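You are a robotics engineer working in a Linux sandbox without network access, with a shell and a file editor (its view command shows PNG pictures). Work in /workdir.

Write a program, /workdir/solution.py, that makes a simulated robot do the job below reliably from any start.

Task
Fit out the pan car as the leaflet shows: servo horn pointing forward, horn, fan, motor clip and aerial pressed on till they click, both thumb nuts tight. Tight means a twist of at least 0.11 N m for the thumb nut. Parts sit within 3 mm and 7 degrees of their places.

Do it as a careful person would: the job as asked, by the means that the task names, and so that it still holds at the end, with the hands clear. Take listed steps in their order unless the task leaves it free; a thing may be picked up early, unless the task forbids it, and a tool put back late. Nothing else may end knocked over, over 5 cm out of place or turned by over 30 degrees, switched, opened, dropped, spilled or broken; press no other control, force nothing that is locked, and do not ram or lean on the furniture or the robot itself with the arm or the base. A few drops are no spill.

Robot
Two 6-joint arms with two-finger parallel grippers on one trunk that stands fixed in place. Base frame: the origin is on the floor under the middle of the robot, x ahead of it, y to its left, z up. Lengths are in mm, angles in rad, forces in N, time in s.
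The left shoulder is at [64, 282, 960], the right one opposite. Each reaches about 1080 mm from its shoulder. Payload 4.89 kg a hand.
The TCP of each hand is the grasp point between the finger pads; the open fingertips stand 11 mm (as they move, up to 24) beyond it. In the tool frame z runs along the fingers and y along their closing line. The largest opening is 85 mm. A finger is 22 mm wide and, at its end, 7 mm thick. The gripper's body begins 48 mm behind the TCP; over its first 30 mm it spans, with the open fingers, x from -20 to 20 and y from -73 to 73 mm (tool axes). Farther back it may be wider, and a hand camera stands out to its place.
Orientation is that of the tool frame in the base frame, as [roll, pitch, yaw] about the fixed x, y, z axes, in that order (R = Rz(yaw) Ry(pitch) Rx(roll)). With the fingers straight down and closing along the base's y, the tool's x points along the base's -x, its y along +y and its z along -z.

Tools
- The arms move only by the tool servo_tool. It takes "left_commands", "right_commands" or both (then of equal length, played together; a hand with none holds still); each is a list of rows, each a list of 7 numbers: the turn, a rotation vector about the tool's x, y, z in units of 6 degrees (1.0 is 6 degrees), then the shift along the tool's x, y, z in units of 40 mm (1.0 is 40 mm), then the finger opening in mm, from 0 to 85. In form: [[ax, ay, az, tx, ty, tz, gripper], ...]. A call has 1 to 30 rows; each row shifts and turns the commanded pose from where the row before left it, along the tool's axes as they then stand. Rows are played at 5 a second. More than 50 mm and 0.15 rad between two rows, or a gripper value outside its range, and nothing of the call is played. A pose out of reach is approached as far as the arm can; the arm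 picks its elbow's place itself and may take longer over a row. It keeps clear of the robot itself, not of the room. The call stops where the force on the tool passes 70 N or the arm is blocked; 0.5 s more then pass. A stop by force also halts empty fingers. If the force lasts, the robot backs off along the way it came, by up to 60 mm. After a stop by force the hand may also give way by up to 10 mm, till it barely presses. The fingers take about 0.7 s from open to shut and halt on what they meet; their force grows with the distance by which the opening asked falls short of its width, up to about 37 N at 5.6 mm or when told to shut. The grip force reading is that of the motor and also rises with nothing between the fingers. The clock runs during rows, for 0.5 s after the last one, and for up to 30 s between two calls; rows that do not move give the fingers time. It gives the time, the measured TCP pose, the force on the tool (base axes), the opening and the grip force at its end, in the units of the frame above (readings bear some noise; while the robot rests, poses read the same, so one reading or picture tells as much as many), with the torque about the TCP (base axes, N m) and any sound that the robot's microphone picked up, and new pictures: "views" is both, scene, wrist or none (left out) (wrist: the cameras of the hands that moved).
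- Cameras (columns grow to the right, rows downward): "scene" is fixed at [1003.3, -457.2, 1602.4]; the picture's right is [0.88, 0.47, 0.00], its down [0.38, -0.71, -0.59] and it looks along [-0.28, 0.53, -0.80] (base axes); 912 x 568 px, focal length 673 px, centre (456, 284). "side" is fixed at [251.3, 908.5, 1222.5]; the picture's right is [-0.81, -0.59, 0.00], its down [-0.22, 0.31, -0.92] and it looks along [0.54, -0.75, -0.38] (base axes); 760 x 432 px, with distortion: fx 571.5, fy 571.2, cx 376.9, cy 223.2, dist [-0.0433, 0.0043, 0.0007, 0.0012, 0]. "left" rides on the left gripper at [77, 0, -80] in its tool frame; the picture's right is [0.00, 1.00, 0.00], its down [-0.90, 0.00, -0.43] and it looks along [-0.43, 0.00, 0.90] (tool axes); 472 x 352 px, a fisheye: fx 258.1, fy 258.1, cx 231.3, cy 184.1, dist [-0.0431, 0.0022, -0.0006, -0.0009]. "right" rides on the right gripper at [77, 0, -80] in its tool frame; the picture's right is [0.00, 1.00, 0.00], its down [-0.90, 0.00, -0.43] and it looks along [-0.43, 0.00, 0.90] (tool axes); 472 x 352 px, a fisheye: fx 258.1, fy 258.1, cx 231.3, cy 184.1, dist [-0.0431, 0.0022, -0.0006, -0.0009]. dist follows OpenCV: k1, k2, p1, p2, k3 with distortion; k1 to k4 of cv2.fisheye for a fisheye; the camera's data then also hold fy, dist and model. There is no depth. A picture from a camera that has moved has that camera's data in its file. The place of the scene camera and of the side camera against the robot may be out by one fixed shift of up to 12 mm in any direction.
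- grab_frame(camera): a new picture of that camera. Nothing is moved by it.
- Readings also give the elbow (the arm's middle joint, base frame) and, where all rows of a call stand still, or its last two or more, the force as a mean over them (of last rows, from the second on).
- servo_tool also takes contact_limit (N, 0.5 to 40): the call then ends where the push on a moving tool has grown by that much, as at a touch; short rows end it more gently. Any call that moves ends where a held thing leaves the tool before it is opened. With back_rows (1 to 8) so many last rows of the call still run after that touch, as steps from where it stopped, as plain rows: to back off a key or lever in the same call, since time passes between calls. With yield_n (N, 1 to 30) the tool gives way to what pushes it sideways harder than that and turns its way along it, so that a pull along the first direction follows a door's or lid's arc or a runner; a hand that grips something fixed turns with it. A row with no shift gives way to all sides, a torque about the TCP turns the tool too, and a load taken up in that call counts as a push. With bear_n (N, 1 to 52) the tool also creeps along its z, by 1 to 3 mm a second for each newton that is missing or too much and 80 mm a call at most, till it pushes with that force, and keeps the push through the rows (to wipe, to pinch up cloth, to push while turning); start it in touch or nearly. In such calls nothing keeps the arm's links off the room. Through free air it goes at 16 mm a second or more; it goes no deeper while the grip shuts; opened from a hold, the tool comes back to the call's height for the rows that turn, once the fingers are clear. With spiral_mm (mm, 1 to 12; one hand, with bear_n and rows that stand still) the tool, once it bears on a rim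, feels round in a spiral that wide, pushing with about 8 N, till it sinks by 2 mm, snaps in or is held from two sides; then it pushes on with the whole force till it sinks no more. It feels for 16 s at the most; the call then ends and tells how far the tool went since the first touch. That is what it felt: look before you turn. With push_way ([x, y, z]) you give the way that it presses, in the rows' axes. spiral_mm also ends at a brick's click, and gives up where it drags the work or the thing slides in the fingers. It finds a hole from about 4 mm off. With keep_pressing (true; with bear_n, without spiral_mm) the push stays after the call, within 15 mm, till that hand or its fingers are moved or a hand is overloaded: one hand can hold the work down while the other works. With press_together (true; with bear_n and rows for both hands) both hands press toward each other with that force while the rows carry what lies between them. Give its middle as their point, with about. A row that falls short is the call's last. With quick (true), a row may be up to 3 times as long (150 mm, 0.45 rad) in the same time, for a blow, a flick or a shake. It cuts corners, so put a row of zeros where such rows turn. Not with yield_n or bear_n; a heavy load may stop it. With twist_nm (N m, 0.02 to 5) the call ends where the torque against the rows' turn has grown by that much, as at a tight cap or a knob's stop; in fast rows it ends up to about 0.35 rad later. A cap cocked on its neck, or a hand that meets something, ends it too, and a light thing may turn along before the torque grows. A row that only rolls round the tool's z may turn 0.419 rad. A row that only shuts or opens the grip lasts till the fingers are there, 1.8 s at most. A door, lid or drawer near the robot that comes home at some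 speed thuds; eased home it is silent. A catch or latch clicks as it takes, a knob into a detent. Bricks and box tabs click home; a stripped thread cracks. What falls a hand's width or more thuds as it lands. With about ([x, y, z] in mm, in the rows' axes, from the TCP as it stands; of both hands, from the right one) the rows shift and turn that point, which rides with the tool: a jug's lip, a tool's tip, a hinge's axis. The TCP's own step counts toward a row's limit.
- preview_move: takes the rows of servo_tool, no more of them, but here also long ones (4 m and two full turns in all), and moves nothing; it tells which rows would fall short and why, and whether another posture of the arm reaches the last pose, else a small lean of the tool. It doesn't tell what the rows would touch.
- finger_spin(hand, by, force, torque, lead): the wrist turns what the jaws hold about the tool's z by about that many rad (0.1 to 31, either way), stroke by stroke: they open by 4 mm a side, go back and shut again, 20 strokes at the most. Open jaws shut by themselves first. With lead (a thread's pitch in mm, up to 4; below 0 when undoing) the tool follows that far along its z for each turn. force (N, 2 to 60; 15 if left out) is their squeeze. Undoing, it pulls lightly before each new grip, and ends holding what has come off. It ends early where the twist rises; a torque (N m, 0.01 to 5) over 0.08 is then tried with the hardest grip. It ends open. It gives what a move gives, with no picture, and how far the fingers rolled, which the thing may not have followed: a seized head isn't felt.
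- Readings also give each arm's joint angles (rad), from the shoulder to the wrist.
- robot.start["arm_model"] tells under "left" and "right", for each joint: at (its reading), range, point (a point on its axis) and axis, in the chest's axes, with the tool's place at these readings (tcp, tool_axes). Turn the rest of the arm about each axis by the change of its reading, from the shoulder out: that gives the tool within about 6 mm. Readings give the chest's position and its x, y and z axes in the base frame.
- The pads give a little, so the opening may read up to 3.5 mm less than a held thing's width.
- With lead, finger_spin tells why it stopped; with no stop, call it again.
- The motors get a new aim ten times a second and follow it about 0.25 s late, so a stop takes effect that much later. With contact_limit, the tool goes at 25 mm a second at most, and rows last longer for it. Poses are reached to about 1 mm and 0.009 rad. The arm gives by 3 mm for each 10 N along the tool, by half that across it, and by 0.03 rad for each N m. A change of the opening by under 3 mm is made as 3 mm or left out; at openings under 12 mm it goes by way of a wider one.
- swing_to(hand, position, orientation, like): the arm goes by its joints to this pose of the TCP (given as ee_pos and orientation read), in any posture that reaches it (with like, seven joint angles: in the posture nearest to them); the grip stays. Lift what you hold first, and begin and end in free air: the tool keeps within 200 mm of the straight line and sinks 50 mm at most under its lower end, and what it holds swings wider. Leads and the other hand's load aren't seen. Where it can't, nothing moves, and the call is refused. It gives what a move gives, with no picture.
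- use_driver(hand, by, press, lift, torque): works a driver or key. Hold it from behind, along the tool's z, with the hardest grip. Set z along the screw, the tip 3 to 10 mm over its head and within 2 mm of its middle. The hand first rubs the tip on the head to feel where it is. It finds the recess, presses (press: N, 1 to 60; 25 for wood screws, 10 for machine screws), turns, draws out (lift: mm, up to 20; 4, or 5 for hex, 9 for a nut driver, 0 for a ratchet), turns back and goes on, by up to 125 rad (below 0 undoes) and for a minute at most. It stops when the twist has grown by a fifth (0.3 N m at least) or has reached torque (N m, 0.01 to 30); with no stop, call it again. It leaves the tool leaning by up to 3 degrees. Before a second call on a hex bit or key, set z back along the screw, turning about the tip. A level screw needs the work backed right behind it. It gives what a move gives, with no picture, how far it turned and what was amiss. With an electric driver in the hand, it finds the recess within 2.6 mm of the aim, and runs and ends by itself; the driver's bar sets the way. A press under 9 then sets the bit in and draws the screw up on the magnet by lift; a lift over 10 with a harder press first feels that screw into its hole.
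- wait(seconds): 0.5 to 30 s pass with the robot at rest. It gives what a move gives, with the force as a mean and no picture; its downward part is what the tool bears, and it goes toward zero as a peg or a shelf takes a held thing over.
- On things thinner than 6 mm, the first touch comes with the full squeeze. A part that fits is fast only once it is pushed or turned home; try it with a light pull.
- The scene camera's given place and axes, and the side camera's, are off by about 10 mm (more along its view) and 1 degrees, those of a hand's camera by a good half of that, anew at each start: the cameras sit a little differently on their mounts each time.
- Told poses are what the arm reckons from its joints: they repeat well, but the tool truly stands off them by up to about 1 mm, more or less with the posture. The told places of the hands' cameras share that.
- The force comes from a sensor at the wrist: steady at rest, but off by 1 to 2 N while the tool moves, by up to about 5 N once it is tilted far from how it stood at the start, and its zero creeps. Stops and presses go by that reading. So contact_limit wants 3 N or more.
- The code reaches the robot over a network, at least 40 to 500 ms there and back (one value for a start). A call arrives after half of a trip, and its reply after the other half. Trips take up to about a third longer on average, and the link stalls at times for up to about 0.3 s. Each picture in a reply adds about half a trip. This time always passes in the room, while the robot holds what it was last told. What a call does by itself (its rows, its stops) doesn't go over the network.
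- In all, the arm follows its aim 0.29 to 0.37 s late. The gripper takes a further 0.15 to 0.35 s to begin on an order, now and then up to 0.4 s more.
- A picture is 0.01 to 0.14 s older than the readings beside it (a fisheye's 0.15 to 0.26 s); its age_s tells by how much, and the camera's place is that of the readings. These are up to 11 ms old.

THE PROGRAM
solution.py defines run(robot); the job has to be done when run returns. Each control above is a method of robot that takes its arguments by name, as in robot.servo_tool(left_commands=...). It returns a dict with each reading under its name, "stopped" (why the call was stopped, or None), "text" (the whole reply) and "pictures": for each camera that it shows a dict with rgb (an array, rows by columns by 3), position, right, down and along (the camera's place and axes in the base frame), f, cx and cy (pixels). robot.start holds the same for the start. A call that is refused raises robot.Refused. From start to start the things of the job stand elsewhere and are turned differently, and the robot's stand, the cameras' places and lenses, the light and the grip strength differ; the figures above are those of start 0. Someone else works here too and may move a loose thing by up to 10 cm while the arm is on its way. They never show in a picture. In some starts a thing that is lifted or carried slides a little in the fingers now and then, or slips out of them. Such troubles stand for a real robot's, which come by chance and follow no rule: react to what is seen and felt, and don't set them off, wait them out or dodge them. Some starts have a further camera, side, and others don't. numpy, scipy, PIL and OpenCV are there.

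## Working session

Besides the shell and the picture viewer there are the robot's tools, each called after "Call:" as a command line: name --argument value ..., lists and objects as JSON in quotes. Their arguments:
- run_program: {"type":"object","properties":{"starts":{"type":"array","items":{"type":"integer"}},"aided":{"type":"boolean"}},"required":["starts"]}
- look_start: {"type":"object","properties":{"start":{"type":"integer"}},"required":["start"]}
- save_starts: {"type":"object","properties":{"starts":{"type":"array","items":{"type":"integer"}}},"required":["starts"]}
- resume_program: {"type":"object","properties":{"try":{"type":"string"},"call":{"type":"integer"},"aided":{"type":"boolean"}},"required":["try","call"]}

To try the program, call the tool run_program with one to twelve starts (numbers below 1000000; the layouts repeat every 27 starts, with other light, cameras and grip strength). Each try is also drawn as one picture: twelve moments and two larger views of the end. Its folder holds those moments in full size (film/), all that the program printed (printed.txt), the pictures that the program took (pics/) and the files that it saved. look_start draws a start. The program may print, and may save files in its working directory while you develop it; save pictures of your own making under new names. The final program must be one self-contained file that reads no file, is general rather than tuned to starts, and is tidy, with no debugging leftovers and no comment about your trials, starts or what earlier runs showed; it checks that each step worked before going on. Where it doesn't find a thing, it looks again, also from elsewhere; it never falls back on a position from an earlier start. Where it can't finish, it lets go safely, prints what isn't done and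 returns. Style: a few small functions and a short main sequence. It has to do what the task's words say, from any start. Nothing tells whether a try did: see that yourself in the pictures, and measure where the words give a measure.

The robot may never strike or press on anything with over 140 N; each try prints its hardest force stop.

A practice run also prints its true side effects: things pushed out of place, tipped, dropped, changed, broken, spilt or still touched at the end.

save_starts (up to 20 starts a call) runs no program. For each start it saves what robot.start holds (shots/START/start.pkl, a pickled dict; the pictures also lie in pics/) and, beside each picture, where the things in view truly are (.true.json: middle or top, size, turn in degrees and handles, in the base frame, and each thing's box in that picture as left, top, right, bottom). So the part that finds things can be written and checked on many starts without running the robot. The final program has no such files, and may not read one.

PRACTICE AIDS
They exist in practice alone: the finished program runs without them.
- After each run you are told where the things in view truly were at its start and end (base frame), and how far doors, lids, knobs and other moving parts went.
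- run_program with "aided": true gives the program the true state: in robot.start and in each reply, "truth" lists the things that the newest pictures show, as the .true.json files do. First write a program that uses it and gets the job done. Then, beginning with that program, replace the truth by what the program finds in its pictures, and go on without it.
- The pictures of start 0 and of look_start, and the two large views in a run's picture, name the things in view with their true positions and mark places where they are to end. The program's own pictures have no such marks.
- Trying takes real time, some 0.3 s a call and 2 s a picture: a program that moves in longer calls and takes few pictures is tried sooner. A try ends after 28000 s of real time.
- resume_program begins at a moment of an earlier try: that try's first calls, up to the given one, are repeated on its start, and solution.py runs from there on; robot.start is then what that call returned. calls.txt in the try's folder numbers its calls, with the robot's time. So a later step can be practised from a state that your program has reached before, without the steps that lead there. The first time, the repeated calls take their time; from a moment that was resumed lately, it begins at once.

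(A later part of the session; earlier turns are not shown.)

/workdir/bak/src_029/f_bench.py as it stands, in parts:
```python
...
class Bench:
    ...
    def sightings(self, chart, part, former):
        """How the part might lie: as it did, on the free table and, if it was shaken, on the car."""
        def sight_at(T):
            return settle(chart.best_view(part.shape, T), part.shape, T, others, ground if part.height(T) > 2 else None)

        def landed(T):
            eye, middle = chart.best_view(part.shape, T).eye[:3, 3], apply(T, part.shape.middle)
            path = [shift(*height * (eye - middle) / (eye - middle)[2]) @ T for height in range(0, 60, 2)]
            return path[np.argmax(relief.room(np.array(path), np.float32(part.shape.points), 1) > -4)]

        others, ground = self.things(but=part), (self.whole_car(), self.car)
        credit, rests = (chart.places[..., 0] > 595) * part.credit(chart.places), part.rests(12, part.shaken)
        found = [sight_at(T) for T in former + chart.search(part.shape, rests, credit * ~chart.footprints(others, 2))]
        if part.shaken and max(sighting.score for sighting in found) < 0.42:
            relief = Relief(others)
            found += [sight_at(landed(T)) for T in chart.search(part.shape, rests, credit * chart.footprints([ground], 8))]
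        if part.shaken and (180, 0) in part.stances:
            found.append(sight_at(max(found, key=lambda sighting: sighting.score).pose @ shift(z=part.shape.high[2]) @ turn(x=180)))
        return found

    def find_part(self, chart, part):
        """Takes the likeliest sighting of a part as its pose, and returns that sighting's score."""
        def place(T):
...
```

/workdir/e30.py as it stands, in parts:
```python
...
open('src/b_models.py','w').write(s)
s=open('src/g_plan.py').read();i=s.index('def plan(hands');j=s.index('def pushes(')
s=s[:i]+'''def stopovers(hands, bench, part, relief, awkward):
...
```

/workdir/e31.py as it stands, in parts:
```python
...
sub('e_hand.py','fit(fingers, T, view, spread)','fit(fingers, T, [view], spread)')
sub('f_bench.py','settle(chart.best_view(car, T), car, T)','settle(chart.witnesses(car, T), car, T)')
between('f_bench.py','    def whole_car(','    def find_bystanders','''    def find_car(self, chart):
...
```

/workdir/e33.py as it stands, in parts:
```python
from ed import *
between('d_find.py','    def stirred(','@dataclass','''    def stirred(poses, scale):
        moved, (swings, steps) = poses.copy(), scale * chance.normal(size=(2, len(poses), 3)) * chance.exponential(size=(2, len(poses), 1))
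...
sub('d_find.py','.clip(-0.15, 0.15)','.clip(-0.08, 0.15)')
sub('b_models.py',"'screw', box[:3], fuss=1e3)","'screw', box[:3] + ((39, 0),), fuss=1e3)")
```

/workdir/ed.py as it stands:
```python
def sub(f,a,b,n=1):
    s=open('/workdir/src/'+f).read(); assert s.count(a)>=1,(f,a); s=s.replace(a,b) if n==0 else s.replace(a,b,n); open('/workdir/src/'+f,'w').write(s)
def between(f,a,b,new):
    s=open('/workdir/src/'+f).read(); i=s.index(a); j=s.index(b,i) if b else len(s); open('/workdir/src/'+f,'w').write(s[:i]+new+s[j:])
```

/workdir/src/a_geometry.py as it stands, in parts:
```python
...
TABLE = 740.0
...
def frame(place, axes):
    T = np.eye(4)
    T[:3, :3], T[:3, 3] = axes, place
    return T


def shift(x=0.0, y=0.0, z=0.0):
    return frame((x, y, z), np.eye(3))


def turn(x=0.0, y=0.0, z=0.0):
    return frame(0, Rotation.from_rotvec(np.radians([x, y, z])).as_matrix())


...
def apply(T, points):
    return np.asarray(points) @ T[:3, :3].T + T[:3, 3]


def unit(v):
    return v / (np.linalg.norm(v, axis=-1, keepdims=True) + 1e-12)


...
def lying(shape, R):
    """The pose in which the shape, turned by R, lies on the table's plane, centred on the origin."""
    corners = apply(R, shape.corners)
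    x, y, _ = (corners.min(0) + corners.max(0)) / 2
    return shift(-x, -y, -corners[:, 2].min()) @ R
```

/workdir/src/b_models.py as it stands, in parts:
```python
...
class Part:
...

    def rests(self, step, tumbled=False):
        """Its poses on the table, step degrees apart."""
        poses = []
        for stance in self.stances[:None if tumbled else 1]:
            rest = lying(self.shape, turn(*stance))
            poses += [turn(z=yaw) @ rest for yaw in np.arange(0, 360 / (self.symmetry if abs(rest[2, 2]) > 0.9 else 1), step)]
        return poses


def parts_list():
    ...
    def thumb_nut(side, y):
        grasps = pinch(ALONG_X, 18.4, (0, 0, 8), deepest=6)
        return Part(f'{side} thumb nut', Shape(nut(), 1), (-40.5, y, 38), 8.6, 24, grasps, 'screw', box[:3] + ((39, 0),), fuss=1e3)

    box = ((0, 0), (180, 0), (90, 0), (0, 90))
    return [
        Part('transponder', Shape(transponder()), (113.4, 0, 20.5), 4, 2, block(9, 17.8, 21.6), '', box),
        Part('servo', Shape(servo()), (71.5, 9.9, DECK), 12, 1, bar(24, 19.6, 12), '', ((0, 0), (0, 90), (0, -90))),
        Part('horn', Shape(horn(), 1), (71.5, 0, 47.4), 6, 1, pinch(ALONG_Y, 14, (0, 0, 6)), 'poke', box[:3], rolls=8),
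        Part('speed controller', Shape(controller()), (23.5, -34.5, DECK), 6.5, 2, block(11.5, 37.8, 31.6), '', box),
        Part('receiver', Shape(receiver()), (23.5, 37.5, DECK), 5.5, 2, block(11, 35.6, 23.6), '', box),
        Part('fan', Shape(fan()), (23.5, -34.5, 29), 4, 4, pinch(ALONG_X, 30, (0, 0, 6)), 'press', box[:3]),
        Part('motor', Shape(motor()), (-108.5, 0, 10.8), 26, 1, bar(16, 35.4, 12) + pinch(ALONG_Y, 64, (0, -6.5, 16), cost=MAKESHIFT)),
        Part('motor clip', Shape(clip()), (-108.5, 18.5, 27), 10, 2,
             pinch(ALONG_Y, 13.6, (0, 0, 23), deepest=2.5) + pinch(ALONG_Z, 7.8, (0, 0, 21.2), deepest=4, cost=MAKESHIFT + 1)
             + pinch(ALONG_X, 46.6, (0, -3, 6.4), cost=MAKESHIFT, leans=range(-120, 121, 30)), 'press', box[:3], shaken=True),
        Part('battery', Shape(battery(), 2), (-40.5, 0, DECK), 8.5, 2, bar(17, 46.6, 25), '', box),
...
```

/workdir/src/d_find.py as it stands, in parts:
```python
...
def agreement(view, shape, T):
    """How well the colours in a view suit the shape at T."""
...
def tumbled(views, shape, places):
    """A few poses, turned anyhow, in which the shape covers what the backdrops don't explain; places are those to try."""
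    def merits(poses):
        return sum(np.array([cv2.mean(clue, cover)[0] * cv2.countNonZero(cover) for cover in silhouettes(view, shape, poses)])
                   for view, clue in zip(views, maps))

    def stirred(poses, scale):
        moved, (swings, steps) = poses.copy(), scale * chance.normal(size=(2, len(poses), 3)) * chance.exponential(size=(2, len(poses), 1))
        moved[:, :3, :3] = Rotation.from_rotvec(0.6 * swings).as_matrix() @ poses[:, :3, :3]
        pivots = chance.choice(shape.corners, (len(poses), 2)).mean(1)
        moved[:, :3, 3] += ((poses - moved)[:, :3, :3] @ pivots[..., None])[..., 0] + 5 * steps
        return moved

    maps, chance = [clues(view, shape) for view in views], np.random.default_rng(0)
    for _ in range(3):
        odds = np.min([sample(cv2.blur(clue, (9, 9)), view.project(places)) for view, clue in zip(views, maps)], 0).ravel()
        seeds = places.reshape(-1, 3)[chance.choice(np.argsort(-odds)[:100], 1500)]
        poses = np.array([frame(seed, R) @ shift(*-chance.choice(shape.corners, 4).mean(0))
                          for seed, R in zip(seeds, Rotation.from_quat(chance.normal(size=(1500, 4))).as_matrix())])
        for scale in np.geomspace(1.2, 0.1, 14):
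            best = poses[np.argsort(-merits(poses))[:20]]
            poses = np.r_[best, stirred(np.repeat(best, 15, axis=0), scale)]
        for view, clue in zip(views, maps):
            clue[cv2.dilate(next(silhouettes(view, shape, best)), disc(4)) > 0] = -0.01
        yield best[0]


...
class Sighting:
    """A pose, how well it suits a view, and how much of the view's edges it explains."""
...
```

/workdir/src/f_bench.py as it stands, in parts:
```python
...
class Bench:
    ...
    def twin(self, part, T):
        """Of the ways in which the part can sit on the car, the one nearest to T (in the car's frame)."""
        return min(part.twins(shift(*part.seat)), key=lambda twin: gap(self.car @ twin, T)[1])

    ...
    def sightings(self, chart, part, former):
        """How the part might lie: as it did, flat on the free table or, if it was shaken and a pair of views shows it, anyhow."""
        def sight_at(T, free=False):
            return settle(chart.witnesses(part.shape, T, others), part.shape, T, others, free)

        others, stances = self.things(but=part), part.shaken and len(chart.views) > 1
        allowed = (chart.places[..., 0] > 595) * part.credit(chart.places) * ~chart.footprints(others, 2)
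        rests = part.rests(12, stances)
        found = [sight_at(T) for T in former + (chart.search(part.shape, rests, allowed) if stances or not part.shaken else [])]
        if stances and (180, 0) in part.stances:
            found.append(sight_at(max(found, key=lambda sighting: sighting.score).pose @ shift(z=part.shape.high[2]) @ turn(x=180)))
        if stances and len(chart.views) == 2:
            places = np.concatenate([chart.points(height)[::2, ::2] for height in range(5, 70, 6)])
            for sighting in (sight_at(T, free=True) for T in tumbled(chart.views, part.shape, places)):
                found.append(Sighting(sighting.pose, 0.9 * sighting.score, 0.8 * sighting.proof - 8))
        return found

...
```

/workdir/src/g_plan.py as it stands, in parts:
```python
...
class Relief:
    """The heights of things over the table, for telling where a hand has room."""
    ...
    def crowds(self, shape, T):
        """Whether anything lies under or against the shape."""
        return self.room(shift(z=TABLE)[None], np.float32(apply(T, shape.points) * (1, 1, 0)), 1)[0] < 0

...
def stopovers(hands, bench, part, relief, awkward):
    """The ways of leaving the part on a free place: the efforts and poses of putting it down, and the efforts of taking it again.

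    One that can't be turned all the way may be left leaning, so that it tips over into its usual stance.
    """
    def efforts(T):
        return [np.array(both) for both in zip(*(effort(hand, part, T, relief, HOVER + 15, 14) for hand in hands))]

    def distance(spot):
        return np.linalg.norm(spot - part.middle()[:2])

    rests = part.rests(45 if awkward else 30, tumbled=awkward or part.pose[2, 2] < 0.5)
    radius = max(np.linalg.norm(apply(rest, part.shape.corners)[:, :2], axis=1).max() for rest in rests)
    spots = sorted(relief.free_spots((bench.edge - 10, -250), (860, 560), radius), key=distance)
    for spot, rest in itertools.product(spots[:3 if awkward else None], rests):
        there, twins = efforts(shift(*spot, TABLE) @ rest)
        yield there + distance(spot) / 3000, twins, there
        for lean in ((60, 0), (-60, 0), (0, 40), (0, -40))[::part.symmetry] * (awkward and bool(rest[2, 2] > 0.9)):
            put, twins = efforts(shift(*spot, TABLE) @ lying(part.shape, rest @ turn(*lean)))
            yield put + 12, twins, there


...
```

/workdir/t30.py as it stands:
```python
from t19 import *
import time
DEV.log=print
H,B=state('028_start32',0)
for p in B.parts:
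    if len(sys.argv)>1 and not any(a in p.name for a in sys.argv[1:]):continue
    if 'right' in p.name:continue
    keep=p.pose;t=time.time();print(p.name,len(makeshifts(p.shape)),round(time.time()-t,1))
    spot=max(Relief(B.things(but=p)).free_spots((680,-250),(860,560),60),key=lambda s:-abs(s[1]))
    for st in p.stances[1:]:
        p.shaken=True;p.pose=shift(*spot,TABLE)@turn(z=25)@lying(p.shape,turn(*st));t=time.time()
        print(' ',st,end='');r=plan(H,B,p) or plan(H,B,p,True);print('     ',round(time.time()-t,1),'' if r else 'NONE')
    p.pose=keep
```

View /workdir/v/a.png

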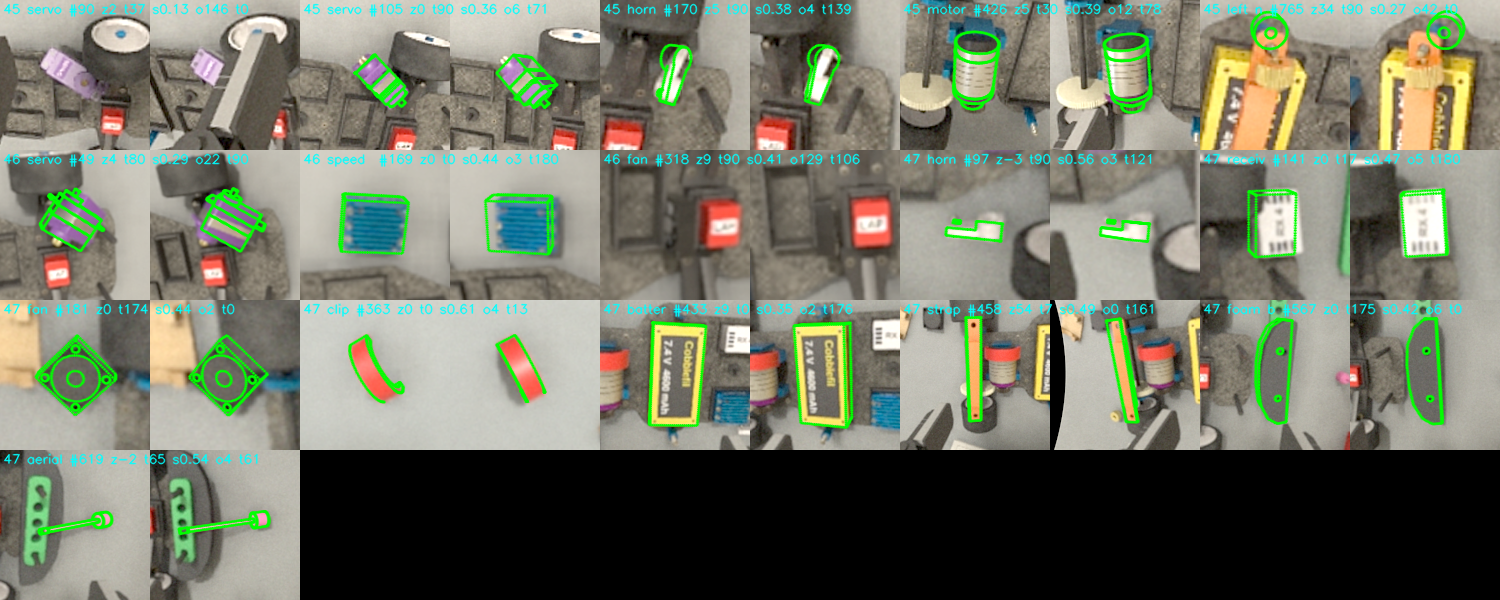

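```bash
cd /workdir && export OMP_NUM_THREADS=1 && cat > e34.py <<'EOF'
from ed import *
sub('d_find.py','''        yield best[0]
''','''        alike = [best[0] @ shift(*shape.middle) @ frame(0, R) @ shift(*-shape.middle) for R in Rotation.create_group('O').as_matrix()]
        yield from sorted(alike, key=lambda T: -sum(agreement(view, shape, T) for view in views))[:3 - attempt]
''')
sub('d_find.py','''    for _ in range(3):
        odds''','''    for attempt in range(3):
        odds''')
sub('b_models.py',"'poke', box[:3], rolls=8)","'poke',\n             box[:2] + ((90, 6, -6), (-90, 6, 6)), rolls=8)")
sub('b_models.py','''    def rests(self, step, tumbled=False):''','''    def levelled(self, T):
        """The pose on the table to which it sinks from T, if T is close to one of its stances."""
        ups = [twin[:3, :3] @ turn(*stance)[2, :3] for twin in self.twins(T) for stance in self.stances]
        up = max(ups, key=itemgetter(2))
        if up[2] > 0.9:
            return shift(*apply(T, self.shape.middle)[:2], TABLE) @ lying(self.shape, turn(*np.degrees(np.arccos(min(up[2], 1))) * unit(np.cross(up, (0, 0, 1)))) @ T)

    def rests(self, step, tumbled=False):''')
sub('f_bench.py','''            for sighting in (sight_at(T, free=True) for T in tumbled(chart.views, part.shape, places)):
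                found.append(Sighting(sighting.pose, 0.9 * sighting.score, 0.8 * sighting.proof - 8))
''','''            relief = Relief(others)
            for sighting in (sight_at(T, free=True) for T in tumbled(chart.views, part.shape, places)):
                level = part.levelled(sighting.pose)
                if level is not None:
                    found.append(sight_at(level))
                if level is None or relief.crowds(part.shape, sighting.pose):
                    found.append(Sighting(sighting.pose, 0.9 * sighting.score, 0.8 * sighting.proof - 8))
''')
sub('g_plan.py','np.float32(apply(T, shape.points) * (1, 1, 0)), 1)[0] < 0','np.float32(apply(T, shape.points) * (1, 1, 0)), 3)[0] < 0')
sub('g_plan.py','''        there, twins = efforts(shift(*spot, TABLE) @ rest)
        yield there + distance(spot) / 3000, twins, there
''','''        take, twins = efforts(shift(*spot, TABLE) @ rest)
        yield take + distance(spot) / 3000, twins, take
        if awkward:
            put, twins = efforts(shift(*spot, TABLE + 4) @ rest)
            yield put + 3, twins, take
''')
sub('g_plan.py','''efforts(shift(*spot, TABLE) @ lying(part.shape, rest @ turn(*lean)))
            yield put + 12, twins, there''','''efforts(shift(*spot, TABLE + 4) @ lying(part.shape, rest @ turn(*lean)))
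            yield put + 12, twins, take''')
EOF
python3 e34.py; timeout 300 python3 -u t30.py horn strap brace nut clip 2>&1 | cut -c1-160 | sed -E 's/(\.[0-9])[0-9]+/\1/g'
```

```text
horn 1140 0.1
  (180, 0)      2.9 NONE
  (90, 6, -6)  plan horn  AWK 17.0 left tilts 7.3 33.2 w 10.0 c [8. 3. 5.] to [706. 254. 750.] 60
      2.8 
  (-90, 6, 6)  plan horn  AWK 17.0 left tilts 7.3 33.2 w 10.0 c [ 8. -3.  5.] to [706. 246. 750.] 60
      2.9 
motor clip 1218 0.1
  (180, 0)  plan motor clip   10.1 left tilts 59.9 30.0 w 46.6 c [ 0. -3.  6.] to [849. 543. 747.] 90
      1.9 
  (90, 0)  plan motor clip   5.4 left tilts 30.0 59.9 w 46.6 c [ 0. -3.  6.] to [838. 549. 740.] 0
      2.0 
strap 1544 0.1
  (180, 0)  plan strap  AWK 24.1 left tilts 15.0 15.0 w 16.0 c [0. 1. 4.] to [838. 549. 750.] 180
      2.9 
  (0, 90)  plan strap  AWK 19.4 left tilts 45.0 52.2 w 12.0 c [ -6. -29.   5.] to [838. 550. 803.] 60
      2.6 
left thumb nut 1052 0.1
  (180, 0)  plan left thumb nut  AWK 8.7 left tilts 29.9 60.0 w 20.0 c [-0. -2.  5.] to [838. 556. 749.] 90
      19.5 
  (90, 0)  plan left thumb nut   2.6 left tilts 30.0 21.0 w 18.4 c [0 0 8] to [842. 552. 743.] 39
      10.5 
  (39, 0)  plan left thumb nut   0.8 left tilts 38.9 0.0 w 18.4 c [0 0 8] to [793. 160. 781.] 0
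      0.7 
brace 1584 0.1
  (0, 90)  plan brace  AWK 18.0 left tilts 45.0 52.2 w 10.0 c [-1.  1.  4.] to [711. 247. 778.] 60
      3.3 
```

```bash
cd /workdir && export OMP_NUM_THREADS=1 && timeout 575 python3 t32.py 032
```

```text
75 bad 13 far 5 mean time 9.8
```

View /workdir/v/a.png

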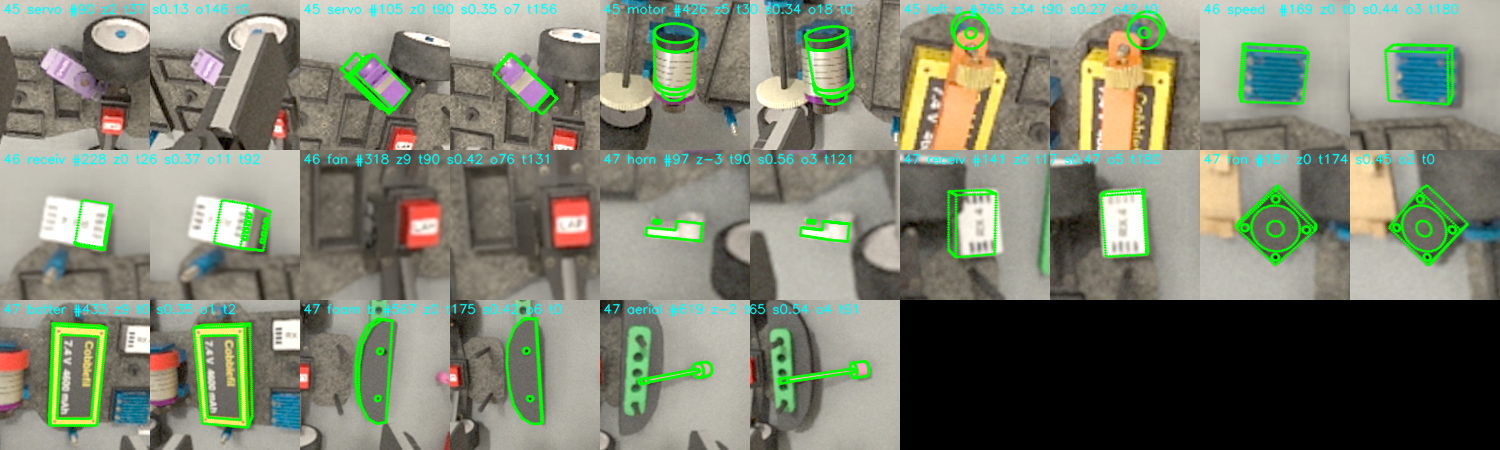

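```bash
cd /workdir; ls; wc -l src/*.py; cat build.sh final.sh
```

```text
ba.py
bak
base0.py
build.sh
car0.pkl
crop.py
dimfit.py
drops.py
e27.py
e28.py
e29.py
e30.py
e31.py
e32.py
e33.py
e34.py
ed.py
final.sh
fing.pkl
geo.py
lg.sh
lib.py
m1.py
m2.py
m3.py
m4.py
m_survey.py
models_fit.py
models_q.py
ortho.py
osheet.py
parts0_left.pkl
parts0_right.pkl
parts22.pkl
pics
resume.txt
rl.sh
runs
scn.py
seated.py
shots
slips.py
sm.sh
solution.py
src
start0
stats.py
surv.py
t1.py
t10.py
t11.py
t12.py
t13.py
t14.py
t15.py
t16.py
t17.py
t18.py
t19.py
t2.py
t20.py
t21.py
t22.py
t23.py
t24.py
t25.py
t26.py
t27.py
t28.py
t29.py
t3.py
t30.py
t31.py
t32.py
t33.py
t4.py
t5.py
t6.py
t7.py
t8.py
t9.py
tab.py
tools_view.py
v
  161 src/a_geometry.py
  315 src/b_models.py
  107 src/c_view.py
  228 src/d_find.py
  168 src/e_hand.py
   85 src/f_bench.py
  174 src/g_plan.py
  395 src/h_work.py
   19 src/i_main.py
   66 src/z_dev.py
 1718 total
#!/bin/sh
# dev build: all modules + optional extra main
cat /workdir/src/[a-z]_*.py $1 > /workdir/solution.py
#!/bin/sh
# clean build: no dev logger
cat /workdir/src/[a-i]_*.py | grep -v '#D$' > /workdir/solution.py
grep -c DEV /workdir/solution.py; python3 -m pyflakes /workdir/solution.py 2>/dev/null; wc -l /workdir/solution.py
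```

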